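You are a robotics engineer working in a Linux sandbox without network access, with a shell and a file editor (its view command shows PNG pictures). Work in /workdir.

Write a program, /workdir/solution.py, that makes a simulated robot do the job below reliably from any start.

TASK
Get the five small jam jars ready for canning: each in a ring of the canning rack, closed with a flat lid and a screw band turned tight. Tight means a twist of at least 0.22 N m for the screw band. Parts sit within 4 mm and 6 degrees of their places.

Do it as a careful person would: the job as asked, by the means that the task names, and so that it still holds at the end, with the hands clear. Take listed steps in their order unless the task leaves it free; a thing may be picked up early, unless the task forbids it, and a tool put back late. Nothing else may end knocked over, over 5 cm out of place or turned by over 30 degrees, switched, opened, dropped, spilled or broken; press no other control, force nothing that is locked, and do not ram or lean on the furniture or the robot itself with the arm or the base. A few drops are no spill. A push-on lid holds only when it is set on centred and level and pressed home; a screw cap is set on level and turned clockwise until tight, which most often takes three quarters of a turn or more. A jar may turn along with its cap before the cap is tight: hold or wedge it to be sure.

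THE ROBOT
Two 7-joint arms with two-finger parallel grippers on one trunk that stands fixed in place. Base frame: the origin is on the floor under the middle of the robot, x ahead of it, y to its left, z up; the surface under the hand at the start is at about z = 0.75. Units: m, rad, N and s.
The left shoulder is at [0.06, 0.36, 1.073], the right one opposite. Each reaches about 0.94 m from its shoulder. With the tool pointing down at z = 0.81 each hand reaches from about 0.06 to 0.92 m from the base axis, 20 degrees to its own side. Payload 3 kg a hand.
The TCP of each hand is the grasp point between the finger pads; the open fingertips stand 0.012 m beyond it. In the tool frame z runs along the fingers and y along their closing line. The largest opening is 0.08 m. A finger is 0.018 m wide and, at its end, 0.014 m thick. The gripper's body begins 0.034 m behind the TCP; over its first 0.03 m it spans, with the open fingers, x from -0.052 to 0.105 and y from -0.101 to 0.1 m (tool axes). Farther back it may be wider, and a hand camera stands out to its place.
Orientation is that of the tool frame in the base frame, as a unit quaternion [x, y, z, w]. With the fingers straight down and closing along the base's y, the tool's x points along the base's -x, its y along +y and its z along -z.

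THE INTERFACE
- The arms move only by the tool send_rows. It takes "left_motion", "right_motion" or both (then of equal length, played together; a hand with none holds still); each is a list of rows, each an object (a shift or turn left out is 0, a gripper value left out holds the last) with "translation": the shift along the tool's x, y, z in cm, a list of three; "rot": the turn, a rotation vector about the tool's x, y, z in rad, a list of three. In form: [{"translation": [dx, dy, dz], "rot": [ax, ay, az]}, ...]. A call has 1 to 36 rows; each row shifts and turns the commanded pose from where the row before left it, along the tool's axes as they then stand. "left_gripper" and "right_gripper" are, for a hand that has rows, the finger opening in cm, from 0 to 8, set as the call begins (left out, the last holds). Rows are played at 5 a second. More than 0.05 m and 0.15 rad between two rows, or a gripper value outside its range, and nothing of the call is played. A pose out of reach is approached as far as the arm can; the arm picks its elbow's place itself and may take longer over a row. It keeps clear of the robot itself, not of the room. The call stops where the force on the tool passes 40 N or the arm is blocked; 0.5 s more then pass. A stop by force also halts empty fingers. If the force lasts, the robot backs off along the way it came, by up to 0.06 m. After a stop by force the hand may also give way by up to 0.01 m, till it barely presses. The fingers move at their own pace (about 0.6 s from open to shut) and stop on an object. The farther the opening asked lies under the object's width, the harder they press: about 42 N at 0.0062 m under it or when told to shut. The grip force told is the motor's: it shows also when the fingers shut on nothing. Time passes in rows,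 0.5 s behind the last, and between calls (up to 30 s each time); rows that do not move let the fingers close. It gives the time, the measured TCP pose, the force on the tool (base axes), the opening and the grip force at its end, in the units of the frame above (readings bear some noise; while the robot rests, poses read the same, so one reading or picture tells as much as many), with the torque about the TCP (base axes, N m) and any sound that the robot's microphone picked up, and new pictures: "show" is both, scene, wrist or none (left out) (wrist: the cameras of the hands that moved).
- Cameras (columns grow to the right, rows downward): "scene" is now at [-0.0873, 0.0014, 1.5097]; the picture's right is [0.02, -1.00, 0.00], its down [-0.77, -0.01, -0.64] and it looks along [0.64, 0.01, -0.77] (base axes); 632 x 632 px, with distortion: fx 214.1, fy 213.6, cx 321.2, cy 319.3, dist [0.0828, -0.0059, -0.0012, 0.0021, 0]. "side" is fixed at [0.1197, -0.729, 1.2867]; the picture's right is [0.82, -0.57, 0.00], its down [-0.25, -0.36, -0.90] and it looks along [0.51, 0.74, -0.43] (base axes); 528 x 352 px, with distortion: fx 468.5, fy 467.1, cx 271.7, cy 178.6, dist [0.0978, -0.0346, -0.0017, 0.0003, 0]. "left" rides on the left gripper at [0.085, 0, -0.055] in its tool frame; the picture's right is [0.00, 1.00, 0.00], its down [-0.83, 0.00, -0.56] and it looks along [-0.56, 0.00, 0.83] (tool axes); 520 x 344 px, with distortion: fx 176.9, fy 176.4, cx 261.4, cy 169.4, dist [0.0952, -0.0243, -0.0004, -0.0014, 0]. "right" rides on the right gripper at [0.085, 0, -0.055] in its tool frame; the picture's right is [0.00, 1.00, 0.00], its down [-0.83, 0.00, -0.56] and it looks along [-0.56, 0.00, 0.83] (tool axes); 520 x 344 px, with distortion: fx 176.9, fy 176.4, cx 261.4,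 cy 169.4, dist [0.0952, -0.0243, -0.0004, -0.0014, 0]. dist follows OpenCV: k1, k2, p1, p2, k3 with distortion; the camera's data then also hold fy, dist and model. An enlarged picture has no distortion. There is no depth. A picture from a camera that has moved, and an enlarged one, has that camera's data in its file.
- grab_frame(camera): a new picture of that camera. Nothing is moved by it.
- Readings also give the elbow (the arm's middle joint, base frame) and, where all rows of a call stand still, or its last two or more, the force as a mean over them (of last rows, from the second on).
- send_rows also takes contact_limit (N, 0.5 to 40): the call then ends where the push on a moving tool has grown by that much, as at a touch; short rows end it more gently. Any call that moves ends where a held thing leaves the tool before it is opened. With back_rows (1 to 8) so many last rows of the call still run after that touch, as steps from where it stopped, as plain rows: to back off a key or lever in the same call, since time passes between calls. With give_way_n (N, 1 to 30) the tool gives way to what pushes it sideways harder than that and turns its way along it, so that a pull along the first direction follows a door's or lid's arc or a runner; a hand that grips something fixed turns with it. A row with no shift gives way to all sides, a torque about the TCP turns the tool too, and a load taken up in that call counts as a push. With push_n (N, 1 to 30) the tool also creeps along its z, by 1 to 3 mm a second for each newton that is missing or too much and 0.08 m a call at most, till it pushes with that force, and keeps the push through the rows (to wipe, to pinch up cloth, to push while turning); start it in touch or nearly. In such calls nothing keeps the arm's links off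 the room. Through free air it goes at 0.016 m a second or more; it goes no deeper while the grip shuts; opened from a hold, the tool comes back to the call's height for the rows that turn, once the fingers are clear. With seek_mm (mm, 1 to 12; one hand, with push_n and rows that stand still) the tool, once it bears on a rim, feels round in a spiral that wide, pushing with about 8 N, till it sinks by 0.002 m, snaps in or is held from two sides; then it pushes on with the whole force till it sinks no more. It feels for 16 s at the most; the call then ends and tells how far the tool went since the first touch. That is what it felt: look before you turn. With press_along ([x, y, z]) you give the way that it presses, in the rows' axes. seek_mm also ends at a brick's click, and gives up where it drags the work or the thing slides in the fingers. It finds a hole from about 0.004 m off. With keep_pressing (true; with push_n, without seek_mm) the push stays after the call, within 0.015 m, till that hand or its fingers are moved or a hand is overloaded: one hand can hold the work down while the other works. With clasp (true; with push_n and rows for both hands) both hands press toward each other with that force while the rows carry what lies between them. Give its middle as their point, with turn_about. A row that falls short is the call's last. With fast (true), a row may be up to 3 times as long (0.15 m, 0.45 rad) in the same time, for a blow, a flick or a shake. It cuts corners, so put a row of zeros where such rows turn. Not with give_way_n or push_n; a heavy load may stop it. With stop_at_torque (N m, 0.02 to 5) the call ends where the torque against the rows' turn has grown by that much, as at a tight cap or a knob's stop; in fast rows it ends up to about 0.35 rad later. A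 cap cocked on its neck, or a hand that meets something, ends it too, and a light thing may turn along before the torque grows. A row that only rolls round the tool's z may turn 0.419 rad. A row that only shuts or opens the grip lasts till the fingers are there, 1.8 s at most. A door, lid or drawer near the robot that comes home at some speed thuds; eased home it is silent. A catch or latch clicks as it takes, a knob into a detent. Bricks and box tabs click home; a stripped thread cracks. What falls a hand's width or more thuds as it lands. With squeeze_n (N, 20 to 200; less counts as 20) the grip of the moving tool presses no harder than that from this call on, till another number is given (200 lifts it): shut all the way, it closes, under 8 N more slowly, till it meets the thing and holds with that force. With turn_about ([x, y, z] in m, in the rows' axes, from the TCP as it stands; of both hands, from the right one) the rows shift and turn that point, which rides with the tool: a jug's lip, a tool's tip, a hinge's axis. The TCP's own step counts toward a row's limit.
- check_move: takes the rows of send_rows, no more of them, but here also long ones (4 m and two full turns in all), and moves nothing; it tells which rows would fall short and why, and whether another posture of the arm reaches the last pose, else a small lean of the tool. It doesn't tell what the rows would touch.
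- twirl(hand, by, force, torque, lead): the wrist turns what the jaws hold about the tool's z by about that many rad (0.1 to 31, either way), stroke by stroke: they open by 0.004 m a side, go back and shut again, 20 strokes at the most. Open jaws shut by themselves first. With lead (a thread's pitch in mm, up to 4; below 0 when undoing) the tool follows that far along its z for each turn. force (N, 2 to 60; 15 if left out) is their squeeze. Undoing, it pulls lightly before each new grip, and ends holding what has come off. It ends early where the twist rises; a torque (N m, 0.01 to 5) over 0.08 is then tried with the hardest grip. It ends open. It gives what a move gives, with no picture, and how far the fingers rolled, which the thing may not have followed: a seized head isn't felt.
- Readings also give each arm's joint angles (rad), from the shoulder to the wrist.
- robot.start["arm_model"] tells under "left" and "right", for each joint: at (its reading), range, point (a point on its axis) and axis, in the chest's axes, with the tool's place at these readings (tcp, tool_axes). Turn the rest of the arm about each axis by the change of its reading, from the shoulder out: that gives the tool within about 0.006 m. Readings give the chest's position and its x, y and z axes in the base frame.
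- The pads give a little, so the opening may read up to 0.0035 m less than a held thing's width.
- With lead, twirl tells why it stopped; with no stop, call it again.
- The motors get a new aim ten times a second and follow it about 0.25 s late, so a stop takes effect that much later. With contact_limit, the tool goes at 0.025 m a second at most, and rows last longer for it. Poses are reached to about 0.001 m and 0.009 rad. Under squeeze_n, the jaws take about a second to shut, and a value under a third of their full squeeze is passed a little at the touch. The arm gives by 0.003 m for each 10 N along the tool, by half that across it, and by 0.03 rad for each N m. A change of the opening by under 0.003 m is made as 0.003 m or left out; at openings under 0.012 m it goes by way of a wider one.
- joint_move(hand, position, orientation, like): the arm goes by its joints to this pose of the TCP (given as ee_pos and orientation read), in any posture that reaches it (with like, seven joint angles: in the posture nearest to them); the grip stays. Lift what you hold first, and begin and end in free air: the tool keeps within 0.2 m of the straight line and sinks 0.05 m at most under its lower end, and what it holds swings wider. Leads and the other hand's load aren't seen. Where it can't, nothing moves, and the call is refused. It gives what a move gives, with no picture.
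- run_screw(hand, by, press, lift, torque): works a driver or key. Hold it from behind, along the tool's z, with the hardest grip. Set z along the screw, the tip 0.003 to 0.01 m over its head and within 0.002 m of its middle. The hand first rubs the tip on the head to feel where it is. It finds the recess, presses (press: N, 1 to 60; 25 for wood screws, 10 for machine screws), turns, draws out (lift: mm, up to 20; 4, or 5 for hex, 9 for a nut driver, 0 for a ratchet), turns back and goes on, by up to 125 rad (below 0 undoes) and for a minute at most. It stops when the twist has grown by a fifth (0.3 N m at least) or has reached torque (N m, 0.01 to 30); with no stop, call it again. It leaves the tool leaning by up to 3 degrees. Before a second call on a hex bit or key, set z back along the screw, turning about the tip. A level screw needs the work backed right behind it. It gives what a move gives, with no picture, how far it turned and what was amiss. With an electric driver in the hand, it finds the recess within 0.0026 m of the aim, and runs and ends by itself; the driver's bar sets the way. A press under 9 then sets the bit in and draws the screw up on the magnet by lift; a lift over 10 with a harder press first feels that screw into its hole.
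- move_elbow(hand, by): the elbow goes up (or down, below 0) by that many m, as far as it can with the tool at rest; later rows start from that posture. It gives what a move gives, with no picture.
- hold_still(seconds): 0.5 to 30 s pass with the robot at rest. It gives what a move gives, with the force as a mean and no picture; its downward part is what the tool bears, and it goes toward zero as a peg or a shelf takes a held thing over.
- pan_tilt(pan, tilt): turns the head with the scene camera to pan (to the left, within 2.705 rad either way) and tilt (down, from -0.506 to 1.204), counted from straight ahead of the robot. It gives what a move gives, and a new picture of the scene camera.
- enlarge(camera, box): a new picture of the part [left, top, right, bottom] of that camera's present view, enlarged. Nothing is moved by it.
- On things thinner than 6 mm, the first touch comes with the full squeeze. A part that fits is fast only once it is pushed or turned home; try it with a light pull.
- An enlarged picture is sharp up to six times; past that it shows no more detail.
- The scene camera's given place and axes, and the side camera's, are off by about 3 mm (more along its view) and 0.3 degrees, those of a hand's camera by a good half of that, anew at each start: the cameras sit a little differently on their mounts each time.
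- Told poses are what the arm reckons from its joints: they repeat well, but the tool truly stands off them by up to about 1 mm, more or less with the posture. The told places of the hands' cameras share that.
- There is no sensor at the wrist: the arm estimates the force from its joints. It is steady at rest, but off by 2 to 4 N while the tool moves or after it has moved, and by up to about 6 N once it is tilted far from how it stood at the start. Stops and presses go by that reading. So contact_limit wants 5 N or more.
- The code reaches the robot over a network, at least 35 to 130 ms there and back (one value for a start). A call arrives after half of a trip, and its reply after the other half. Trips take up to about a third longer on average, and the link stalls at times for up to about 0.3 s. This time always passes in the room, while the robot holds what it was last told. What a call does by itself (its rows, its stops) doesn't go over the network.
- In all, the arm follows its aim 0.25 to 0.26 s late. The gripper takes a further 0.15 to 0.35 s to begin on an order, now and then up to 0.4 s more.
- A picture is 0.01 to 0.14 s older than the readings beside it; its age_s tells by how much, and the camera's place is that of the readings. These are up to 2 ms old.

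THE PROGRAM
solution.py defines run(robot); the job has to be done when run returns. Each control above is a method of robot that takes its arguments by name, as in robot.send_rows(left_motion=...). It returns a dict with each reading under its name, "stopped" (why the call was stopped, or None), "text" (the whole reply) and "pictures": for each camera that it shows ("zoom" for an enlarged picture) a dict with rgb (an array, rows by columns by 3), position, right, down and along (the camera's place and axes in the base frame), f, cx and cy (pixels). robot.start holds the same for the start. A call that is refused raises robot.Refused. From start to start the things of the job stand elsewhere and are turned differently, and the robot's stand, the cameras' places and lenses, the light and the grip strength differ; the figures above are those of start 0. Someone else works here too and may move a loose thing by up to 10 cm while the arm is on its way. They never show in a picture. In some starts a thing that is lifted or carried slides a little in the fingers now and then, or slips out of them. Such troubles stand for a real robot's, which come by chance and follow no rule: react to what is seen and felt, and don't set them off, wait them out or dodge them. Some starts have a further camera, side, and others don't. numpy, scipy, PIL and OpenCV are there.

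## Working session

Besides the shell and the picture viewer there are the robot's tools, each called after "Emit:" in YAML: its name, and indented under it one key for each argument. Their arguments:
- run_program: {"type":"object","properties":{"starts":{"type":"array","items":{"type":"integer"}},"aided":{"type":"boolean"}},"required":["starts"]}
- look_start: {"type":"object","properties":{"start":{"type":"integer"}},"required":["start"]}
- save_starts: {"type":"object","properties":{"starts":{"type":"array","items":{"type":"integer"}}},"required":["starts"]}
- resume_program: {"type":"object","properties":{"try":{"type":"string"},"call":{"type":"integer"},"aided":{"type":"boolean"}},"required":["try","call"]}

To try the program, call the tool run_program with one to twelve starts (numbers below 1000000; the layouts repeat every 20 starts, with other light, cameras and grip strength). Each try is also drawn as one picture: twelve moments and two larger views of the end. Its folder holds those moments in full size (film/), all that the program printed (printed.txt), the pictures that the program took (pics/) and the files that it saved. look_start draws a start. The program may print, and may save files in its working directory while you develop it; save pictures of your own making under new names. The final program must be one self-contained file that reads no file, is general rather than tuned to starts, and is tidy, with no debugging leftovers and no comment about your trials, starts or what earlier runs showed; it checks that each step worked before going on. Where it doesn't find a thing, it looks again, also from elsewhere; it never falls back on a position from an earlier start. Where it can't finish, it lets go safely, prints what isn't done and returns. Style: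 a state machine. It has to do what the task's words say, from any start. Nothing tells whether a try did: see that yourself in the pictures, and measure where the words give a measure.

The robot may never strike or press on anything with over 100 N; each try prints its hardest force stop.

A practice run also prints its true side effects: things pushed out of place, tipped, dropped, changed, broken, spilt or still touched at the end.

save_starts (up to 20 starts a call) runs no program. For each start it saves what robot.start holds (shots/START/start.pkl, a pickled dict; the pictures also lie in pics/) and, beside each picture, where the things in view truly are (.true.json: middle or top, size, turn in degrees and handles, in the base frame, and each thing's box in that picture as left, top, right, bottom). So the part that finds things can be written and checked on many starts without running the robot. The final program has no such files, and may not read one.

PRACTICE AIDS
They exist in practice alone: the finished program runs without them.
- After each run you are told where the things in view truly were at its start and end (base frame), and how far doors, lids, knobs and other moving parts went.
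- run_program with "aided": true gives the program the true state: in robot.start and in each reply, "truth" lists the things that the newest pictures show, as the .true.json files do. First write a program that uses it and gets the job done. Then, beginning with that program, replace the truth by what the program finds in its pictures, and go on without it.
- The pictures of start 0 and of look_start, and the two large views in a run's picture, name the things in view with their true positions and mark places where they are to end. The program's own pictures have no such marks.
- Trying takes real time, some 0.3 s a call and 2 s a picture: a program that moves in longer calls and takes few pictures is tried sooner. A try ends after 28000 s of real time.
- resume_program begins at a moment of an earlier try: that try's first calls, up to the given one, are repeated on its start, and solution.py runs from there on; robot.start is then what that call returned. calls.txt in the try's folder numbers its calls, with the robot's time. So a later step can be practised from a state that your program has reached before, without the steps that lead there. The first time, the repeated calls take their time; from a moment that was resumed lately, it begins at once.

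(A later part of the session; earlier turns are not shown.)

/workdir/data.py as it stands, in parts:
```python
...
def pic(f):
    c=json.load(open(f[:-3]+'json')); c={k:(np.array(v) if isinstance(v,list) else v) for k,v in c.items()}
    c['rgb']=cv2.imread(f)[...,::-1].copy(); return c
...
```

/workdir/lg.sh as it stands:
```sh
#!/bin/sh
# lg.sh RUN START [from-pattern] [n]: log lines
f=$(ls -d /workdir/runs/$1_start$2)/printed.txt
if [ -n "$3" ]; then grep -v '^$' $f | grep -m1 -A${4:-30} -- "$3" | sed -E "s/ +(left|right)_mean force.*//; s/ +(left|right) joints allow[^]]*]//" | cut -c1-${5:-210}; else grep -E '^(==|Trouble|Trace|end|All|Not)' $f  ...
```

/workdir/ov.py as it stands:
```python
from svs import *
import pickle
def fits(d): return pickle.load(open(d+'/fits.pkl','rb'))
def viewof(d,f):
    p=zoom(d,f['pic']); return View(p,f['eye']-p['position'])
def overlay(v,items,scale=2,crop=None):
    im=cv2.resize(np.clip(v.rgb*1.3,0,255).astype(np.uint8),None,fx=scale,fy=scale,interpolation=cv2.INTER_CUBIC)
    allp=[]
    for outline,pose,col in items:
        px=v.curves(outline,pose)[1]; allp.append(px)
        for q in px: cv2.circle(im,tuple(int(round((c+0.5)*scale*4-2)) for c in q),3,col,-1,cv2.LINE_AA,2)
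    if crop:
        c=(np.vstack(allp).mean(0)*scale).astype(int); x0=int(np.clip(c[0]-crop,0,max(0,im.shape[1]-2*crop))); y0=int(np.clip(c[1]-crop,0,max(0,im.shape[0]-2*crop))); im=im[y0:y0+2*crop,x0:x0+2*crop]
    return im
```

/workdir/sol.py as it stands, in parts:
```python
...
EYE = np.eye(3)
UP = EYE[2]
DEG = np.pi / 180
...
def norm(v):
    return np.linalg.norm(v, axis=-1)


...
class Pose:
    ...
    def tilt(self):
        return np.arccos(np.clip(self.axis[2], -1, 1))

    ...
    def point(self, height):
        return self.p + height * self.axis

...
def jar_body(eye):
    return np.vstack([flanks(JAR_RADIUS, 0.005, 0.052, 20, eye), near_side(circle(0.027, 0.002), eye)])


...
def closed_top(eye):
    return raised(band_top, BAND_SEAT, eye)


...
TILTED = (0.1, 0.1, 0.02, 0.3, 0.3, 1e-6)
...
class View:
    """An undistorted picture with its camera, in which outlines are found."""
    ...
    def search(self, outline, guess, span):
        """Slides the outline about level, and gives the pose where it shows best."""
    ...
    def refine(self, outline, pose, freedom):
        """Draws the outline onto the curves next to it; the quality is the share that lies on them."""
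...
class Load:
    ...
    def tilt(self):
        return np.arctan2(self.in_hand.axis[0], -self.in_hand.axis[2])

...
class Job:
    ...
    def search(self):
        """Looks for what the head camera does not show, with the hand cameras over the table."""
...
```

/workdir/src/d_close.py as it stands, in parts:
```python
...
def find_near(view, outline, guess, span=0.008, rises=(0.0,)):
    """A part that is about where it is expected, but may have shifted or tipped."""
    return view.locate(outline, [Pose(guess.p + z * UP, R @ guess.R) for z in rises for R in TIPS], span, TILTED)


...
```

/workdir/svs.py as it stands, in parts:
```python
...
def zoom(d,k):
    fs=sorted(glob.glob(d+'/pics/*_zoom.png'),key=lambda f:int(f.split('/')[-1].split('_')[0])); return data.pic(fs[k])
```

```bash
cd /workdir; ./lg.sh 018 113 '== take_lid' 62 170; grep -v '^$' runs/018_start116/printed.txt | grep -B26 -m1 "askew" | cut -c1-170
```

```text
== take_lid #28 t66
  plan lid left tilt0 roll12 cost0.29 stretch0.474
    #29 t68 r n4  p[410.4,-48.3,939.8] F[0.3, 1.2, -0.5] w80.0 q-0.1,0.0 
    #30 t71 joint_move right p[320.1,-580.2,999.8] q-0.1 
    #31 t74 joint_move left p[553.7,104.7,940.1] q-0.0 
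    #32 t75 l n3 gripper=6.2 p[554.8,105.3,859.7] F[0.4, -1.2, 0.6] w62.0 q-0.1,-0.6 
  fit pic7 lid_top q0.47 p[560.5,104.2,775.9] tilt2.2 err [1.5,-0.7,-3.1] tt0
  plan lid left tilt0 roll2 cost0.26 stretch0.481
    #34 t77 l n3 gripper=6.2 p[561.,104.5,809.7] F[0.5, -0.8, 0.3] w62.0 q-0.0,-0.8 
    #35 t79 l n6 contact_limit=7.0 p[560.3,104.6,786.1] F[1.3, -2.0, 0.5] w62.0 q-0.0,-0.8 
    #36 t80 l n1 gripper=0.0 p[560.3,104.8,786.1] F[1.3, -1.9, 0.7] w46.4 q-0.0,-0.8 
    #37 t82 l n3  p[560.5,104.5,810.8] F[1.2, -0.2, -0.3] w46.4 q-0.0,-0.8 
== hand_over #37 t82
    #38 t84 l n10  p[429.8,79.8,780.5] F[1.2, -1.5, -1.6] w46.4 q0.0,-0.7 
    #39 t86 l n10 contact_limit=6.0 p[429.8,79.9,762.5] F[1.1, -1.0, 0.4] w46.4 q0.0,-0.7 stopped in row 9 (left hand): TOUCH, as far along as the tool got stopped in row
    #40 t88 l n1 gripper=6.2 p[429.8,79.9,762.5] F[0.8, -1.5, 0.0] w62.4 q0.0,-0.7 
    #41 t89 l n3  p[429.7,80.1,812.2] F[1.5, -0.9, -0.3] w62.4 q0.1,-0.7 
== take_lid #41 t89
  plan lid right tilt0 roll-45 cost6.85 stretch0.498
    #42 t91 l n6  p[430.,81.2,940.5] F[0.9, -1.0, -0.8] w62.4 q0.1,-0.8 
    #43 t94 joint_move left p[319.6,580.1,999.7] q-0.1 
    #44 t97 joint_move right p[429.4,80.2,939.8] q-0.2 
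    #45 t98 r n4 gripper=6.2 p[430.3,79.8,830.3] F[-0.1, 1.5, 1.5] w62.0 q-0.1,-0.1 
  fit pic8 lid_top q0.55 p[430.1,81.,750.6] tilt0.2 err [0.1,0.,0.6] tt0
  plan lid right tilt0 roll-45 cost2.35 stretch0.499
    #47 t100 r n3 gripper=6.2 p[430.4,81.8,785.5] F[0.6, 0.4, 0.9] w62.0 q-0.1,-0.1 
    #48 t102 r n6 contact_limit=7.0 p[429.8,80.5,762.7] F[-0.8, 1.3, 1.4] w62.0 q-0.1,-0.1 
    #49 t104 r n1 gripper=0.0 p[429.7,80.5,762.7] F[-0.4, 1.3, 0.5] w46.4 q-0.1,-0.1 
    #50 t105 r n3  p[430.3,80.5,787.5] F[0.4, 0.9, -1.6] w46.4 q-0.1,-0.1 
== put_lid #50 t105
    #51 t108 r n12  p[409.3,-48.9,886.4] F[0.8, 2.0, 0.4] w46.4 q-0.2,-0.0 
  fit pic9 lid_top q0.55 p[409.4,-48.9,874.6] tilt0.5 err [0.4,0.1,0.6] tt0
  inhand lid p[-0.1,-0.1,11.8] was[-0.7,0.,12.7] tilt[ 0.  -0.1  0. ]
  fit pic9 jar_neck q0.87 p[410.6,-48.6,750.] tilt0.0 err [0.6,-0.6,0.] tt0
    #53 t110 r n4  p[411.,-48.2,839.9] F[0.5, 1.1, 0.4] w46.4 q-0.2,-0.1 
    #54 t111 r n4  p[411.5,-48.5,836.2] F[-0.6, 0.8, 5.5] w46.4 q-0.2,-0.1 
    #55 t112 r n1 gripper=6.2 p[411.1,-48.2,835.7] F[-0.3, 1.2, 5.0] w62.4 q-0.2,-0.1 
== check_lid #55 t112
    #56 t113 r n1 gripper=6.2 p[410.4,-48.8,872.7] F[-0.1, 0.4, -0.7] w62.4 q-0.3,-0.0 
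  fit pic10 lid_top q0.63 p[409.,-57.8,824.2] tilt8.7 err [0.1,-0.5,0.1] tt9
  fit pic10 jar_neck q0.43 p[410.8,-49.2,750.] tilt0.0 err [0.8,-1.2,0.] tt0
Trouble: the lid sits askew
  plan lid right tilt0 roll-46 cost0.20 stretch0.402
    #58 t114 r n3 gripper=6.2 p[409.9,-52.7,857.] F[-0.5, 1.2, 0.5] w62.4 q-0.3,0.1 
    #59 t116 r n6 contact_limit=7.0 p[409.4,-56.8,834.4] F[0.0, 1.3, 1.3] w62.4 q-0.3,0.1 
    #60 t118 r n1 gripper=0.0 p[409.1,-55.9,835.2] F[0.3, 2.3, -0.7] w45.6 q-0.3,0.1 
    #61 t119 r n3  p[409.1,-56.1,859.7] F[-0.2, 1.2, -1.7] w45.6 q-0.3,0.1 
== put_lid #61 t119
    #62 t121 r n5  p[410.9,-48.9,885.2] F[0.2, 0.2, 0.8] w45.6 q-0.3,-0.0 
  fit pic11 lid_top q0.26 p[411.6,-46.9,875.9] tilt9.1 err [0.7,0.8,-1.1] tt10
Trouble: the lid has moved in the fingers
== recover #63 t121
    #64 t123 r n5  p[409.4,-56.1,855.1] F[-1.6, 1.6, 0.1] w45.6 q-0.3,0.1 
    #65 t125 r n36 contact_limit=7.0 p[409.,-55.7,839.2] F[0.1, 1.5, 1.9] w45.6 q-0.3,0.1 stopped in row 7 (right hand): TOUCH, as far along as the tool got stopped in ro
    #66 t126 r n35 contact_limit=7.0 p[408.9,-55.2,839.1] F[0.6, 0.9, 0.7] w45.6 q-0.3,0.1 stopped in row 3 (right hand): TOUCH, as far along as the tool got stopped in r
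    #67 t127 r n1 gripper=6.4 p[408.9,-55.1,839.1] F[0.7, 1.5, -0.1] w63.6 q-0.3,0.1 
    #68 t128 r n3  p[410.2,-48.5,888.4] F[-0.4, 0.8, -1.3] w63.6 q-0.3,0.1 
== survey #68 t128
    #69 t130 r n4  p[410.,-48.6,940.3] F[0.5, 1.5, -1.1] w63.6 q-0.3,0.1 
    #70 t133 joint_move right p[319.4,-580.,999.4] q-0.1 
  survey pic14 rack[718.1,195.5] q0.37 racked0 L:(41,-5 q40) O:(58,50 q46) (77,37 q59) (68,38 q55) (77,45 q60) B:(75,0 q43) (77,-9 q41) (66,-1 q49) (67,-10 q59) (71,-28 q
== inspect #73 t133
    #74 t142 joint_move left p[723.7,193.7,1005.2] q-0.3 
    #261 t479 joint_move right p[410.1,-49.6,939.7] q0.1 
    #262 t480 r n3 gripper=8.0 p[410.2,-50.6,874.] F[-2.3, -1.4, 0.4] w79.9 q0.1,0.0 
  fit pic42 jar_mouth q0.67 p[409.1,-48.7,750.9] tilt0.0 err [-0.9,0.3,0.9] tt0
== take_lid #263 t480
  plan lid right tilt0 roll-4 cost0.29 stretch0.440
    #264 t484 r n8 gripper=6.2 p[554.9,-191.9,861.] F[-1.5, -1.4, 1.9] w62.0 q-0.1,-0.8 
  fit pic43 lid_top q0.45 p[546.5,-190.6,779.7] tilt1.9 err [-0.5,0.3,0.7] tt0
  plan lid right tilt0 roll-4 cost0.22 stretch0.434
    #266 t486 r n3 gripper=6.2 p[545.2,-190.6,811.7] F[-1.0, 0.3, 1.0] w62.0 q-0.1,-0.8 
    #267 t488 r n6 contact_limit=7.0 p[547.2,-190.,790.6] F[-1.3, -1.2, 1.3] w62.0 q-0.1,-0.8 
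    #268 t489 r n1  p[546.1,-191.1,789.1] F[-1.2, -1.1, 1.0] w62.0 q-0.1,-0.8 
    #269 t490 r n1  p[546.2,-191.2,790.3] F[-0.6, -1.3, 1.8] w62.0 q-0.1,-0.8 
    #270 t492 r n1 gripper=0.0 p[546.2,-190.3,790.3] F[-1.0, -0.6, 1.2] w46.2 q-0.1,-0.8 
    #271 t493 r n3  p[546.,-190.4,815.4] F[-1.3, -2.1, 0.4] w46.2 q-0.1,-0.8 
== put_lid #271 t493
    #272 t497 r n13  p[408.6,-49.2,884.5] F[-0.2, -0.8, 0.4] w46.2 q0.1,-0.7 
  fit pic44 lid_top q0.56 p[409.3,-48.8,874.5] tilt0.6 err [-0.6,0.2,0.5] tt1
  inhand lid p[-0.5,-0.6,10.] was[0.2,0.,11.3] tilt[-0.  -0.9  0. ]
  fit pic44 jar_neck q0.77 p[409.3,-47.3,750.2] tilt0.0 err [-0.7,1.7,0.2] tt0
    #274 t499 r n4  p[408.9,-47.3,837.6] F[0.2, -1.3, 0.4] w46.2 q0.1,-0.7 
    #275 t501 r n4  p[408.7,-47.4,835.6] F[-1.4, -0.1, 6.5] w46.2 q0.1,-0.6 
    #276 t502 r n1 gripper=6.2 p[408.5,-48.,832.9] F[-1.5, -2.0, 2.6] w62.4 q0.1,-0.6 
== check_lid #276 t502
    #277 t503 r n1 gripper=6.2 p[409.1,-47.,874.4] F[-1.5, -1.1, 0.4] w62.4 q0.1,-0.7 
  fit pic45 lid_top q0.57 p[405.1,-52.7,824.4] tilt6.0 err [-0.7,0.4,1.4] tt6
  fit pic45 jar_neck q0.55 p[409.2,-47.4,750.] tilt0.0 err [-0.8,1.6,0.] tt0
Trouble: the lid sits askew
```

```bash
cd /workdir; python3 - <<'E'
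import re,glob
import numpy as np
out=[]
for f in sorted(glob.glob('runs/01[3-8]_*/printed.txt')):
    L=[l for l in open(f).read().split('\n') if l]
    for i,l in enumerate(L):
        if l.startswith('== check_lid') and 'gripper=6.2' in L[i-1]:
            def pf(s):
                m=re.search(r'p\[(.*?)\] F\[(.*?)\]',s); return np.array(eval('['+m[1]+']')),np.array(eval('['+m[2]+']'))
            try:
                (p0,F0),(p1,F1),(p2,F2)=pf(L[i-3]),pf(L[i-2]),pf(L[i-1])
                lid=[x for x in L[i:i+5] if 'lid_top' in x][0]; neck=[x for x in L[i:i+5] if 'jar_neck' in x][0]
                a=np.array(eval(re.search(r'p(\[.*?\])',lid)[1])); b=np.array(eval(re.search(r'p(\[.*?\])',neck)[1]))
                t=float(re.search(r'tilt(\S+)',lid)[1])
                out.append((round(F1[2]-F0[2],1),F1[2],round(p0[2]-p1[2],1),t,round(np.linalg.norm((a-b)[:2]),1),a[2],f.split('/')[1]))
            except Exception as e: pass
out.sort(reverse=True)
print(len(out))
for o in out[:25]: print(o)
print(np.percentile([o[0] for o in out],[5,50,90]), np.percentile([o[4] for o in out],[5,50,90]), np.percentile([o[3] for o in out],[5,50,90]))
E
```

```text
58
(np.float64(11.3), np.float64(11.4), np.float64(0.2), 0.2, np.float64(2.3), np.float64(826.5), '017_start81')
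(np.float64(10.0), np.float64(8.8), np.float64(2.3), 0.2, np.float64(0.2), np.float64(821.6), '018_start112')
(np.float64(8.7), np.float64(8.9), np.float64(1.4), 1.8, np.float64(0.9), np.float64(822.6), '018_start116')
(np.float64(8.1), np.float64(6.6), np.float64(2.5), 1.3, np.float64(1.7), np.float64(822.0), '017_start81')
(np.float64(8.0), np.float64(8.1), np.float64(2.5), 0.3, np.float64(1.0), np.float64(821.8), '018_start109')
(np.float64(8.0), np.float64(6.7), np.float64(2.6), 0.3, np.float64(0.8), np.float64(821.2), '017_start88')
(np.float64(7.8), np.float64(9.3), np.float64(2.5), 0.1, np.float64(0.7), np.float64(821.9), '018_start119')
(np.float64(7.8), np.float64(7.3), np.float64(1.7), 1.8, np.float64(0.6), np.float64(822.7), '018_start115')
(np.float64(7.8), np.float64(7.2), np.float64(1.8), 0.3, np.float64(1.6), np.float64(822.2), '018_start113')
(np.float64(7.7), np.float64(7.9), np.float64(1.6), 0.4, np.float64(0.1), np.float64(822.3), '018_start102')
(np.float64(7.6), np.float64(9.8), np.float64(0.8), 0.1, np.float64(1.1), np.float64(822.6), '018_start116')
(np.float64(7.1), np.float64(9.0), np.float64(1.1), 0.3, np.float64(0.3), np.float64(822.2), '017_start91')
(np.float64(7.1), np.float64(7.7), np.float64(1.1), 0.4, np.float64(0.6), np.float64(822.7), '018_start115')
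(np.float64(6.8), np.float64(6.2), np.float64(2.0), 1.7, np.float64(0.6), np.float64(822.8), '018_start115')
(np.float64(6.7), np.float64(7.8), np.float64(2.5), 0.3, np.float64(0.5), np.float64(822.0), '018_start113')
(np.float64(6.6), np.float64(8.2), np.float64(2.0), 0.2, np.float64(0.5), np.float64(822.7), '018_start116')
(np.float64(6.6), np.float64(7.8), np.float64(1.8), 1.7, np.float64(1.1), np.float64(822.0), '018_start100')
(np.float64(6.4), np.float64(10.3), np.float64(2.7), 0.1, np.float64(0.3), np.float64(822.6), '018_start116')
(np.float64(6.1), np.float64(9.2), np.float64(2.4), 0.0, np.float64(0.4), np.float64(822.5), '018_start104')
(np.float64(6.1), np.float64(6.5), np.float64(2.0), 6.0, np.float64(6.7), np.float64(824.4), '018_start116')
(np.float64(5.8), np.float64(7.3), np.float64(1.6), 0.3, np.float64(0.5), np.float64(822.1), '018_start113')
(np.float64(5.8), np.float64(5.1), np.float64(3.0), 0.2, np.float64(0.1), np.float64(821.8), '018_start106')
(np.float64(5.5), np.float64(3.8), np.float64(2.9), 0.2, np.float64(0.4), np.float64(821.7), '018_start100')
(np.float64(5.3), np.float64(3.9), np.float64(3.4), 2.1, np.float64(0.4), np.float64(821.8), '018_start109')
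(np.float64(5.2), np.float64(4.7), np.float64(3.5), 0.5, np.float64(0.9), np.float64(821.8), '018_start112')
[-0.7   4.8   7.86] [0.1  0.55 1.53] [0.1 0.3 1.8]
```

```bash
cd /workdir; python3 - <<'E'
import re,glob
import numpy as np
for f in sorted(glob.glob('runs/018_*/printed.txt')):
    L=[l for l in open(f).read().split('\n') if l]
    for i,l in enumerate(L):
        if l.startswith('== check_lid') and 'gripper=6.2' in L[i-1]:
            def pf(s):
                m=re.search(r'p\[(.*?)\] F\[(.*?)\]',s); return np.array(eval('['+m[1]+']')),np.array(eval('['+m[2]+']'))
            try:
                (p0,F0),(p1,F1),(p2,F2)=pf(L[i-3]),pf(L[i-2]),pf(L[i-1])
                ih=[x for x in L[i-10:i] if 'inhand' in x][-1]; h=eval(re.search(r'p(\[.*?\])',ih)[1])[2]
                e1=eval(re.search(r'err (\[.*?\])',[x for x in L[i-10:i] if 'lid_top' in x][-1])[1]); e2=eval(re.search(r'err (\[.*?\])',[x for x in L[i-10:i] if 'jar_neck' in x][-1])[1])
                lid=[x for x in L[i:i+5] if 'lid_top' in x][0]
                t=float(re.search(r'tilt(\S+)',lid)[1])
                print(f[9:17],f'h{h:5.1f} lidz {p0[2]-h-750:5.1f} {p1[2]-h-750:5.1f} {p2[2]-h-750:5.1f} tip {p1[2]-762:5.1f} F {F0[2]:5.1f} {F1[2]:5.1f} {F2[2]:5.1f} dxy {(p1-p0)[:2].round(1)} {(p2-p1)[:2].round(1)} err {(np.array(e2)-e1).round(1)} tilt {t}')
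            except Exception as e: pass
E
```

```text
start100 h 10.5 lidz  77.6  75.8  75.8 tip  74.3 F   1.2   7.8   0.3 dxy [0.2 0.5] [0. 0.] err [-0.2  0.3  0. ] tilt 1.7
start100 h 10.3 lidz  78.0  72.6  72.7 tip  70.9 F   0.8   1.3   1.3 dxy [0.5 0.2] [0. 0.] err [-0.5  0.3  0.6] tilt 1.8
start100 h 11.3 lidz  77.6  74.8  73.6 tip  74.1 F   0.5   2.7   0.6 dxy [ 0.6 -0.1] [-0.3 -0.2] err [0.  1.5 0.7] tilt 0.2
start100 h 10.7 lidz  78.1  73.1  73.1 tip  71.8 F   0.6  -0.3  -0.2 dxy [0.5 0.2] [-0.1  0. ] err [ 0.2 -0.6 -0.1] tilt 0.2
start100 h 10.9 lidz  78.0  75.1  75.2 tip  74.0 F  -1.7   3.8  -1.6 dxy [0.  1.7] [-0.2  0.1] err [ 0.3 -0.2 -0.4] tilt 0.2
start102 h 10.0 lidz  78.6  72.8  72.9 tip  70.8 F   1.1   1.7   1.4 dxy [0.2 0.1] [ 0.  -0.2] err [ 0.1 -0.3 -0.2] tilt 0.3
start102 h 10.1 lidz  77.5  73.7  73.8 tip  71.8 F   1.5   2.5   2.6 dxy [0.5 0. ] [0.  0.1] err [-0.5  1.6 -0.3] tilt 0.5
start102 h  9.9 lidz  77.9  76.3  76.4 tip  74.2 F   0.2   7.9   0.8 dxy [-0.1  0.4] [ 0.  -0.1] err [-0.1 -0.6 -0.2] tilt 0.4
start102 h  9.6 lidz  78.0  73.0  73.1 tip  70.6 F  -0.2   0.6   0.6 dxy [-0.1  0. ] [-0.1  0. ] err [0.5 0.4 0.1] tilt 0.3
start102 h  9.9 lidz  78.1  73.4  73.4 tip  71.3 F   0.9   0.9   0.9 dxy [-0.5  0.1] [0. 0.] err [-0.6  1.3  0.1] tilt 0.2
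start104 h  9.2 lidz  78.8  72.9  72.9 tip  70.1 F   1.9   2.7   1.6 dxy [-0.7  0.9] [0. 0.] err [ 0.7  1.2 -0.6] tilt 0.2
start104 h 10.4 lidz  78.5  76.1  76.1 tip  74.5 F   3.1   9.2   1.4 dxy [ 0.4 -0.5] [ 0.  -0.1] err [ 0.4 -0.6 -0.1] tilt 0.0
start104 h 10.2 lidz  78.2  73.4  73.5 tip  71.6 F   2.4   1.9   1.9 dxy [0.2 0.4] [0. 0.] err [-0.2  2.1 -0.8] tilt 0.2
start104 h 10.5 lidz  77.8  73.0  73.1 tip  71.5 F   1.5   2.1   1.7 dxy [0.3 0.7] [0.1 0. ] err [-0.1  0.8 -0.7] tilt 0.1
start106 h 10.5 lidz  77.9  75.9  75.9 tip  74.4 F  -0.9   4.1  -0.6 dxy [-0.4  0.1] [-0.1  0. ] err [0.6 1.4 0.1] tilt 0.2
start106 h 10.7 lidz  78.3  75.3  75.3 tip  74.0 F  -0.7   5.1  -1.1 dxy [0. 0.] [0.2 0. ] err [0.6 0.9 0.4] tilt 0.2
start106 h 10.5 lidz  77.8  72.8  73.1 tip  71.3 F   0.7   0.7   0.8 dxy [0.3 0. ] [0.  1.2] err [-0.5  0.1  0.2] tilt 1.7
start106 h 10.5 lidz  78.1  73.0  73.1 tip  71.5 F   0.1   0.6   0.7 dxy [0. 0.] [0. 0.] err [ 0.1 -1.4 -0.1] tilt 1.2
start108 h 10.0 lidz  78.0  76.2  76.3 tip  74.2 F   2.9   7.7   0.5 dxy [1.7 1.2] [0. 0.] err [-0.6  0.3  0.1] tilt 0.3
start109 h 10.1 lidz  77.9  73.8  73.7 tip  71.9 F   0.6  -0.5  -1.3 dxy [-0.1  0. ] [-0.5 -0.2] err [-1.  -1.2 -0.3] tilt 1.7
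start109 h 11.1 lidz  78.2  74.8  74.9 tip  73.9 F  -1.4   3.9  -0.8 dxy [ 1.9 -1.2] [ 0.  -0.2] err [-0.6 -0.9  0.2] tilt 2.1
start109 h  9.7 lidz  77.7  73.3  73.3 tip  71.0 F  -0.6   0.4  -0.5 dxy [ 0.1 -0.7] [0.  0.1] err [-0.7  1.1 -0.4] tilt 1.0
start109 h 10.7 lidz  78.1  75.6  75.6 tip  74.3 F   0.1   8.1  -0.6 dxy [1.2 0.7] [0.  0.1] err [ 0.9  0.8 -0.1] tilt 0.3
start109 h 10.6 lidz  78.1  75.6  75.7 tip  74.2 F   0.7   4.9   0.7 dxy [0.4 1.1] [-0.1  0.2] err [-0.2  2.4  0.5] tilt 0.4
start111 h 10.3 lidz  77.5  73.7  73.7 tip  72.0 F   1.8   1.1   1.2 dxy [0.8 0.6] [0.1 0. ] err [-0.5  0.2 -0.1] tilt 0.2
start112 h 11.4 lidz  77.9  75.1  75.2 tip  74.5 F   0.4   5.2  -0.3 dxy [0.5 0. ] [0. 0.] err [0.5 0.3 0.6] tilt 0.1
start112 h 11.0 lidz  77.6  75.4  75.6 tip  74.4 F   1.4   3.6  -0.5 dxy [ 1.3 -0.4] [ 0.  -0.1] err [ 0.5 -0.2  0.6] tilt 0.3
start112 h 11.4 lidz  78.2  74.7  74.8 tip  74.1 F  -0.5   4.7  -0.4 dxy [0.5 0.7] [0.1 0.1] err [ 0.3 -0.3  0.2] tilt 0.5
start112 h 11.1 lidz  77.6  74.8  74.9 tip  73.9 F   2.1   5.7   0.7 dxy [0.5 0.4] [-0.1  0.1] err [-0.3  0.4 -0.3] tilt 0.1
start112 h 10.2 lidz  78.4  76.1  76.2 tip  74.3 F  -1.2   8.8  -0.6 dxy [-0.2 -0.2] [-0.1 -0.1] err [ 0.3 -0.2 -0.4] tilt 0.2
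start113 h 11.8 lidz  78.1  74.4  73.9 tip  74.2 F   0.4   5.5   5.0 dxy [ 0.5 -0.3] [-0.4  0.3] err [ 0.2 -0.7 -0.6] tilt 8.7
start113 h 10.5 lidz  77.9  72.7  72.7 tip  71.2 F   0.8   1.8   1.9 dxy [-0.4 -0.1] [-0.1  0. ] err [-0.6 -0.5  0.2] tilt 0.4
start113 h 10.6 lidz  78.3  75.8  75.9 tip  74.4 F   1.1   7.8   0.1 dxy [ 0.2 -0.8] [0.1 0. ] err [ 0.8  1.1 -0.4] tilt 0.3
start113 h 10.1 lidz  77.8  76.0  76.1 tip  74.1 F  -0.6   7.2   0.0 dxy [-0.1  1. ] [0. 0.] err [-0.1  0.9 -0.5] tilt 0.3
start113 h  9.9 lidz  77.9  76.3  76.1 tip  74.2 F   1.5   7.3   0.1 dxy [0.2 0.4] [-0.1 -0.1] err [-0.1 -0.5 -0.1] tilt 0.3
start115 h 10.2 lidz  77.7  73.1  73.3 tip  71.3 F  -0.4   0.5   0.6 dxy [0.1 0.2] [0. 0.] err [ 0.1  0.9 -1. ] tilt 2.0
start115 h 10.0 lidz  77.7  76.0  76.0 tip  74.0 F  -0.5   7.3   0.0 dxy [0.8 0.9] [-0.1 -0.3] err [ 0.8  0.7 -0.5] tilt 1.8
start115 h  9.6 lidz  78.3  76.3  76.4 tip  73.9 F  -0.6   6.2  -0.4 dxy [0.4 0.4] [0. 0.] err [ 0.2 -0.5 -0.9] tilt 1.7
start115 h  9.4 lidz  77.9  73.4  73.5 tip  70.8 F  -0.3   0.3  -0.8 dxy [-0.7  0.1] [ 0.  -0.1] err [-0.3  0.8 -1.1] tilt 0.2
start115 h  9.8 lidz  77.6  76.5  76.5 tip  74.3 F   0.6   7.7   0.2 dxy [0.4 0.5] [ 0.1 -0.1] err [ 0.2 -0.9 -0.6] tilt 0.4
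start116 h 10.2 lidz  78.1  76.1  76.1 tip  74.3 F   1.6   8.2   0.7 dxy [-0.1  0.5] [0. 0.] err [ 0.2 -0.4 -0.8] tilt 0.2
start116 h  9.6 lidz  77.1  76.3  76.3 tip  73.9 F   2.2   9.8   3.2 dxy [0.9 0.5] [-0.3  0. ] err [ 0.3 -0.2 -0.3] tilt 0.1
start116 h 10.0 lidz  77.6  75.6  72.9 tip  73.6 F   0.4   6.5   2.6 dxy [-0.2 -0.1] [-0.2 -0.6] err [-0.1  1.5 -0.3] tilt 6.0
start116 h 10.2 lidz  78.2  76.8  76.7 tip  75.0 F   0.2   8.9   0.8 dxy [0.9 0.6] [0.  0.1] err [ 0.2  1.2 -0.9] tilt 1.8
start116 h 10.2 lidz  77.7  75.6  75.7 tip  73.8 F   2.3   5.2   1.2 dxy [1.4 0.4] [-0.1  0. ] err [ 0.4 -0.8 -1.2] tilt 0.1
start116 h 10.1 lidz  78.3  75.6  75.7 tip  73.7 F   3.9  10.3   3.4 dxy [ 0.8 -0.4] [-0.2 -0.1] err [-0.3 -0.5 -0.9] tilt 0.1
start119 h 10.5 lidz  77.6  73.0  73.0 tip  71.5 F   0.7   0.7   0.8 dxy [-0.7  0.4] [ 0.  -0.1] err [-0.4 -1.6 -0.4] tilt 0.1
start119 h 10.9 lidz  78.0  75.6  75.7 tip  74.5 F   2.5   6.1   1.6 dxy [0.8 1.3] [-0.2 -0.1] err [0.6 0.6 0.3] tilt 0.1
start119 h 10.6 lidz  78.2  75.7  75.7 tip  74.3 F   1.5   9.3   2.3 dxy [0.7 0.4] [-0.1  0. ] err [ 0.2 -0.3  0.2] tilt 0.1
start119 h 11.1 lidz  77.6  75.7  75.8 tip  74.8 F   2.4   7.3   2.0 dxy [0.1 0.3] [-0.1  0.1] err [ 0.3 -0.1  0. ] tilt 0.1
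```

```bash
cd /workdir; cat svs.py; cat > tl1.py <<'E'
from ov import *
import re,glob
rng=np.random.default_rng(0)
for run in ('109','115','116','112'):
    d=f'runs/018_start{run}'; L=open(d+'/printed.txt').read().split('\n'); n=0
    for i,l in enumerate(L):
        if l.startswith('  inhand closed'):
            m=re.search(r'pic(\d+) closed_top q(\S+) p(\[.*?\]) tilt(\S+) err (\[.*?\])',L[i-1]); k=int(m[1]); p=np.array(eval(m[3]))/1e3; e=np.array(eval(m[5]))/1e3
            n+=1
            if norm(e)<0.0025 and n>6: continue
            v=View(zoom(d,k)); exp=Pose(p-e+rng.normal(0,.0006,3),EYE)
            a=v.refine(closed_top,exp,TILTED); b=find_near(v,closed_top,exp,rises=(0,-.004))
            held=lambda eye: np.vstack([closed_top(eye),jar_body(eye)])
            c=find_near(v,held,exp,rises=(0,-.004))
            f=lambda r:f'q{r.quality:.2f} {((r.point(.07)-(p-e+.07*UP))*1e3).round(1)} t{r.tilt/DEG:.1f}'
            print(run,k,'log',m[2],m[5],'| refine',f(a),'| near',f(b),'| held',f(c))
E
python3 tl1.py
```

```text
from sol import *
import data,glob,pickle,sys
def surveys(d):
    F=pickle.load(open(d+'/fits.pkl','rb')); fs=sorted(glob.glob(d+'/pics/*_zoom.png'),key=lambda f:int(f.split('/')[-1].split('_')[0]))
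    for f in F:
        if f['name']=='survey': yield f['pic'],[data.pic(x) for x in fs[f['pic']-2:f['pic']+1]],f['truth']
def zoom(d,k):
    fs=sorted(glob.glob(d+'/pics/*_zoom.png'),key=lambda f:int(f.split('/')[-1].split('_')[0])); return data.pic(fs[k])
109 19 log 0.67 [-0.4,-0.5,-0.2] | refine q0.68 [-0.4 -0.3  0.9] t0.3 | near q0.68 [-0.4 -0.3  0.9] t0.3 | held q0.55 [-0.6 -0.3  1. ] t0.2
109 36 log 0.65 [0.3,-0.6,-0.4] | refine q0.63 [ 0.8 -0.9  0.6] t0.8 | near q0.63 [ 0.8 -0.9  0.6] t0.8 | held q0.57 [ 0.6 -0.9  0.8] t0.9
109 55 log 0.65 [0.2,-0.5,-0.6] | refine q0.65 [ 0.4 -0.1  0.4] t0.1 | near q0.66 [ 0.4 -0.1  0.4] t0.1 | held q0.60 [ 0.3 -0.1  0.5] t0.1
109 72 log 0.61 [0.2,-0.7,-0.4] | refine q0.41 [-0.5 -0.2  0.7] t1.5 | near q0.63 [ 0.4 -0.2  0.7] t0.0 | held q0.55 [ 0.1 -0.2  0.8] t0.2
109 83 log 0.64 [0.3,-1.3,-0.9] | refine q0.30 [ 0.4 -0.1 -1.3] t5.0 | near q0.65 [ 0.7 -0.9  0.2] t0.3 | held q0.54 [ 0.5 -0.8  0.4] t0.5
109 94 log 0.62 [0.2,-0.5,-0.8] | refine q0.41 [ 0.  -0.2  0.2] t1.4 | near q0.62 [ 0.8 -0.3  0.3] t0.5 | held q0.56 [ 0.7 -0.3  0.4] t0.6
109 672 log 0.37 [3.4,-2.3,-3.7] | refine q0.30 [-0.7  0.1  0.1] t2.9 | near q0.54 [-1.2 -2.1  0.3] t0.8 | held q0.53 [-1.4 -2.   0.4] t0.9
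109 781 log 0.42 [1.7,-0.3,-3.5] | refine q0.27 [-0.9 -0.2  0.9] t4.2 | near q0.64 [ 0.3  3.7 -0.1] t0.7 | held q0.56 [0.1 3.5 0.1] t0.8
109 1067 log 0.38 [1.5,-0.2,-3.] | refine q0.18 [ 1.   0.6 -1. ] t1.8 | near q0.61 [-0.3  3.9  0. ] t0.6 | held q0.39 [-0.9  3.4  0.3] t0.2
115 19 log 0.56 [0.9,-0.6,-0.7] | refine q0.39 [-0.8 -1.1 -2.7] t4.8 | near q0.59 [ 0.1 -1.7 -1.8] t1.1 | held q0.54 [ 0.1 -1.6 -1.8] t0.6
115 36 log 0.43 [7.2,2.,-0.4] | refine q0.29 [ 0.2  0.5 -1.4] t2.4 | near q0.39 [ 3.5  1.2 -4.2] t0.7 | held q0.40 [ 3.7  1.1 -4.2] t0.5
115 46 log 0.58 [0.5,1.1,0.9] | refine q0.28 [-2.   0.1 -0.8] t3.3 | near q0.45 [ 5.4  1.  -3.1] t0.6 | held q0.40 [ 3.8  1.3 -4.3] t0.4
115 63 log 0.63 [0.9,-0.7,-0.] | refine q0.64 [ 1.8  1.4 -1. ] t0.3 | near q0.67 [ 1.9  1.3 -1.1] t0.3 | held q0.63 [ 1.9  1.3 -1.1] t0.4
115 80 log 0.61 [1.2,-0.8,-0.2] | refine q0.25 [0.1 0.1 1.4] t4.5 | near q0.60 [ 2.4  0.8 -1.3] t0.4 | held q0.55 [ 2.1  0.9 -1. ] t0.1
115 126 log 0.60 [1.1,-0.3,-0.4] | refine q0.60 [ 2.   0.6 -1.4] t0.6 | near q0.60 [ 1.9  0.6 -1.4] t0.6 | held q0.56 [ 1.8  0.6 -1.3] t0.4
116 19 log 0.68 [1.,1.2,-0.7] | refine q0.70 [0.7 2.7 0.4] t0.5 | near q0.70 [0.7 2.7 0.4] t0.5 | held q0.61 [0.5 2.7 0.5] t0.6
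116 36 log 0.62 [0.7,0.7,-0.5] | refine q0.60 [0.1 1.5 0.8] t0.2 | near q0.60 [0.1 1.5 0.8] t0.2 | held q0.55 [0.  1.6 0.8] t0.3
116 55 log 0.66 [-0.7,-0.4,1.6] | refine q0.67 [-1.5 -1.   0.6] t0.6 | near q0.67 [-1.5 -1.   0.6] t0.6 | held q0.60 [-1.6 -1.1  0.7] t0.7
116 72 log 0.57 [0.1,1.,-0.8] | refine q0.61 [-0.9  1.3  0.5] t0.6 | near q0.61 [-0.9  1.3  0.5] t0.6 | held q0.53 [-1.   1.3  0.6] t0.6
116 83 log 0.58 [0.2,0.8,-0.9] | refine q0.61 [0.  1.7 0.3] t0.5 | near q0.61 [0.  1.7 0.3] t0.5 | held q0.53 [-0.   1.7  0.4] t0.5
116 94 log 0.60 [0.2,0.6,-1.] | refine q0.58 [-0.3  1.1  0.2] t0.3 | near q0.58 [-0.4  1.2  0.2] t0.3 | held q0.52 [-0.2  1.1  0.1] t0.3
112 17 log 0.58 [0.6,0.5,0.8] | refine q0.29 [-0.5  0.1  0.9] t6.3 | near q0.58 [-1.4 -0.6  1.5] t0.8 | held q0.52 [-1.5 -0.6  1.3] t0.7
112 34 log 0.64 [-1.5,-0.5,-0.2] | refine q0.61 [-0.7  0.1  1.4] t0.7 | near q0.61 [-0.7  0.1  1.4] t0.7 | held q0.57 [-0.8  0.1  1.5] t0.6
112 53 log 0.63 [-0.4,0.5,-0.9] | refine q0.60 [-2.7  0.2  1.9] t0.4 | near q0.60 [-2.7  0.2  1.9] t0.4 | held q0.55 [-2.6  0.2  1.8] t0.4
112 69 log 0.62 [-0.8,0.1,0.1] | refine q0.38 [-0.4  0.3  2.1] t0.3 | near q0.61 [0.4 0.9 1.7] t0.4 | held q0.52 [0.2 0.8 1.9] t0.6
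112 94 log 0.63 [-0.9,-0.2,-0.3] | refine q0.65 [-0.1  0.   1.3] t0.4 | near q0.65 [-0.1  0.   1.3] t0.4 | held q0.55 [-0.3 -0.2  1.4] t0.2
112 105 log 0.62 [-1.,-0.3,-0.4] | refine q0.63 [-0.8  0.3  1.3] t0.9 | near q0.63 [-0.8  0.3  1.3] t0.9 | held q0.56 [-1.   0.1  1.4] t0.8
```

```bash
cd /workdir; grep -v '^$' runs/018_start116/printed.txt > /tmp/l116.txt; grep -n "Trouble" /tmp/l116.txt | cut -c1-60; n=$(grep -n "Trouble: the left hand did not" /tmp/l116.txt | head -1 | cut -d: -f1); sed -n "$((n-7)),$((n+42))p" /tmp/l116.txt | cut -c1-175
```

```text
348:Trouble: the lid sits askew
2336:Trouble: the left hand did not get through: stopped in 
2339:Trouble: the closed jar has slipped out
2735:Trouble: the right hand did not get through: stopped in
3038:Trouble: the jar does not go into its ring
4547:Trouble: the right hand did not get through: stopped in
6069:Trouble: the left hand did not get through: stopped in 
6167:Trouble: the closed jar has moved in the fingers
    #1905 t3540 l n9 gripper=6.8 p[407.8,-47.6,896.4] F[0.3, 0.9, 1.0] w67.7 q-0.7,-0.2 
  fit pic280 closed_top q0.49 p[401.5,-46.2,751.3] tilt0.8 err [-0.4,1.8,1.3] tt0
  plan closed jar left tilt0 roll45 cost0.22 stretch0.445
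    #1907 t3542 l n3 gripper=6.8 p[401.3,-47.3,849.4] F[-1.9, 0.6, 2.2] w67.7 q-0.6,-0.3 
    #1908 t3544 l n6 contact_limit=7.0 p[401.3,-47.1,826.5] F[-1.0, 0.7, 1.3] w67.7 q-0.5,-0.3 
    #1909 t3546 l n1 gripper=0.0 p[401.2,-47.4,826.6] F[-0.9, 0.5, 1.1] w54.1 q-0.5,-0.3 
    #1910 t3547 l n3  p[401.3,-47.1,851.1] F[-0.3, 0.3, -0.3] w43.9 q-0.6,-0.3 stopped in row 3 (left hand): the held thing left the tool; the commanded pose is now the measur
Trouble: the left hand did not get through: stopped in row 3 (left hand): the held thing left the tool; the commanded pose is now the measured one
== recover #1910 t3547
    #1911 t3548 l n3  p[401.3,-47.2,846.4] F[-0.2, 0.2, 0.9] w0.0 q-0.6,-0.3 
Trouble: the closed jar has slipped out
    #1912 t3550 l n36 contact_limit=7.0 p[401.3,-47.1,838.2] F[-0.6, -0.3, 0.7] w0.0 q-0.6,-0.3 stopped in row 4 (left hand): TOUCH, as far along as the tool got stopped in ro
    #1913 t3552 l n36 contact_limit=7.0 p[401.2,-47.2,838.2] F[-1.2, -0.4, 1.3] w0.0 q-0.6,-0.3 stopped in row 3 (left hand): TOUCH, as far along as the tool got stopped in ro
    #1914 t3557 l n1 gripper=1.8 p[401.,-47.3,838.5] F[-2.0, -1.2, 2.2] w11.2 q-0.6,-0.3 
    #1915 t3559 l n3  p[400.8,-46.8,887.3] F[-0.6, -0.1, -3.4] w11.2 q-0.6,-0.2 
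== survey #1915 t3559
    #1916 t3560 l n4  p[400.9,-47.6,940.] F[-0.5, 1.2, -3.2] w11.2 q-0.7,-0.1 
    #1917 t3565 joint_move left p[319.7,579.7,999.4] q-0.1 
  survey pic283 rack[723.3,44.6] q0.33 racked3 O:(79,49 q0) B:(79,-43 q50) l:(55,-34 q53)
== inspect #1920 t3565
    #1921 t3572 joint_move left p[728.3,39.9,1013.8] q-0.2 
    #1922 t3573 l n1 gripper=8.0 p[729.,42.1,1015.8] F[-0.4, 0.6, -2.2] w11.6 q-0.2,-0.1 
  fit pic284 closed_top q0.40 p[784.4,44.7,767.8] tilt5.0 err [-2.2,2.,1.5] tt0
  fit pic284 closed_top q0.54 p[741.8,115.1,769.6] tilt1.9 err [-1.1,0.1,3.6] tt0
  fit pic284 closed_top q0.18 p[649.,101.9,774.6] tilt11.5 err [-87.5,-23.3,7.2] tt0
  fit pic284 closed_top q0.25 p[658.7,28.2,770.2] tilt3.8 err [-80.8,53.9,4.1] tt0
  fit pic284 closed_top q0.45 p[733.,-22.3,769.5] tilt1.2 err [-1.4,3.4,3.5] tt0
== fetch_jar #1923 t3573
  plan open jar left tilt0 roll45 cost0.33 stretch0.655
    #1924 t3578 l n12 gripper=7.4 p[787.4,488.6,893.3] F[-1.0, -0.1, -1.3] w74.6 q-0.4,-0.2 
  fit pic285 jar_mouth q0.65 p[765.6,467.4,756.3] tilt17.9 err [1.3,1.7,-1.5] tt18
  plan open jar left tilt0 roll45 cost0.32 stretch0.644
    #1926 t3580 l n4 gripper=7.4 p[764.8,511.4,893.9] F[1.0, 1.3, -0.3] w74.6 q-0.2,-0.4 
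  fit pic286 jar_mouth q0.33 p[756.1,479.3,762.6] tilt6.4 err [-9.2,5.4,7.4] tt17
  fit pic286 lidded_top q0.22 p[753.3,491.7,760.8] tilt0.9 err [-12.2,14.,5.8] tt17
  fit pic286 closed_top q0.18 p[743.2,491.7,769.3] tilt2.1 err [53.2,148.1,49.2] tt90
  fit pic286 jar_mouth q0.27 p[755.5,470.8,767.1] tilt15.8 err [-10.6,2.9,10.7] tt17
  fit pic286 jar_side q0.24 p[725.4,481.3,791.6] tilt90.4 err [-2.6,3.5,-0.6] tt17
  fit pic286 closed_top q0.26 p[763.6,466.2,772.6] tilt24.9 err [54.5,148.2,46.1] tt90
  fit pic286 closed_side q0.18 p[791.5,465.9,788.4] tilt89.5 err [0.7,14.4,-3.3] tt17
  fit pic286 jar_mouth q0.56 p[765.4,468.3,754.7] tilt16.5 err [0.9,0.7,-1.8] tt17
  plan open jar left tilt0 roll45 cost0.32 stretch0.647
    #1928 t3591 l n3 gripper=7.4 p[766.8,495.,846.2] F[0.0, 0.6, 1.4] w74.6 q-0.3,-0.4 
    #1929 t3594 l n11 contact_limit=7.0 p[766.4,482.8,803.2] F[0.7, 1.3, 0.4] w74.6 q-0.2,-0.4 
    #1930 t3596 l n1 gripper=0.0 p[766.5,482.9,803.4] F[0.9, 0.2, 0.7] w55.8 q-0.2,-0.4 
    #1931 t3597 l n3  p[765.7,483.,827.8] F[0.1, 1.1, -4.3] w55.8 q-0.3,-0.3 
    #1932 t3603 l n25  p[411.6,-51.,823.] F[-1.9, 1.3, -1.2] w55.8 q-0.0,-0.0 
    #1933 t3606 l n11 contact_limit=6.0 p[411.1,-50.8,798.8] F[-0.7, -0.9, -1.1] w55.8 q-0.1,-0.0 stopped in row 11 (left hand): TOUCH, as far along as the tool got stopped in
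    #1934 t3608 l n1 gripper=7.4 p[411.2,-50.9,799.] F[-0.5, -0.7, 1.2] w73.6 q-0.1,-0.0 
    #1935 t3609 l n3  p[410.5,-51.5,848.5] F[0.0, -0.2, -0.9] w73.6 q-0.1,-0.0 
```

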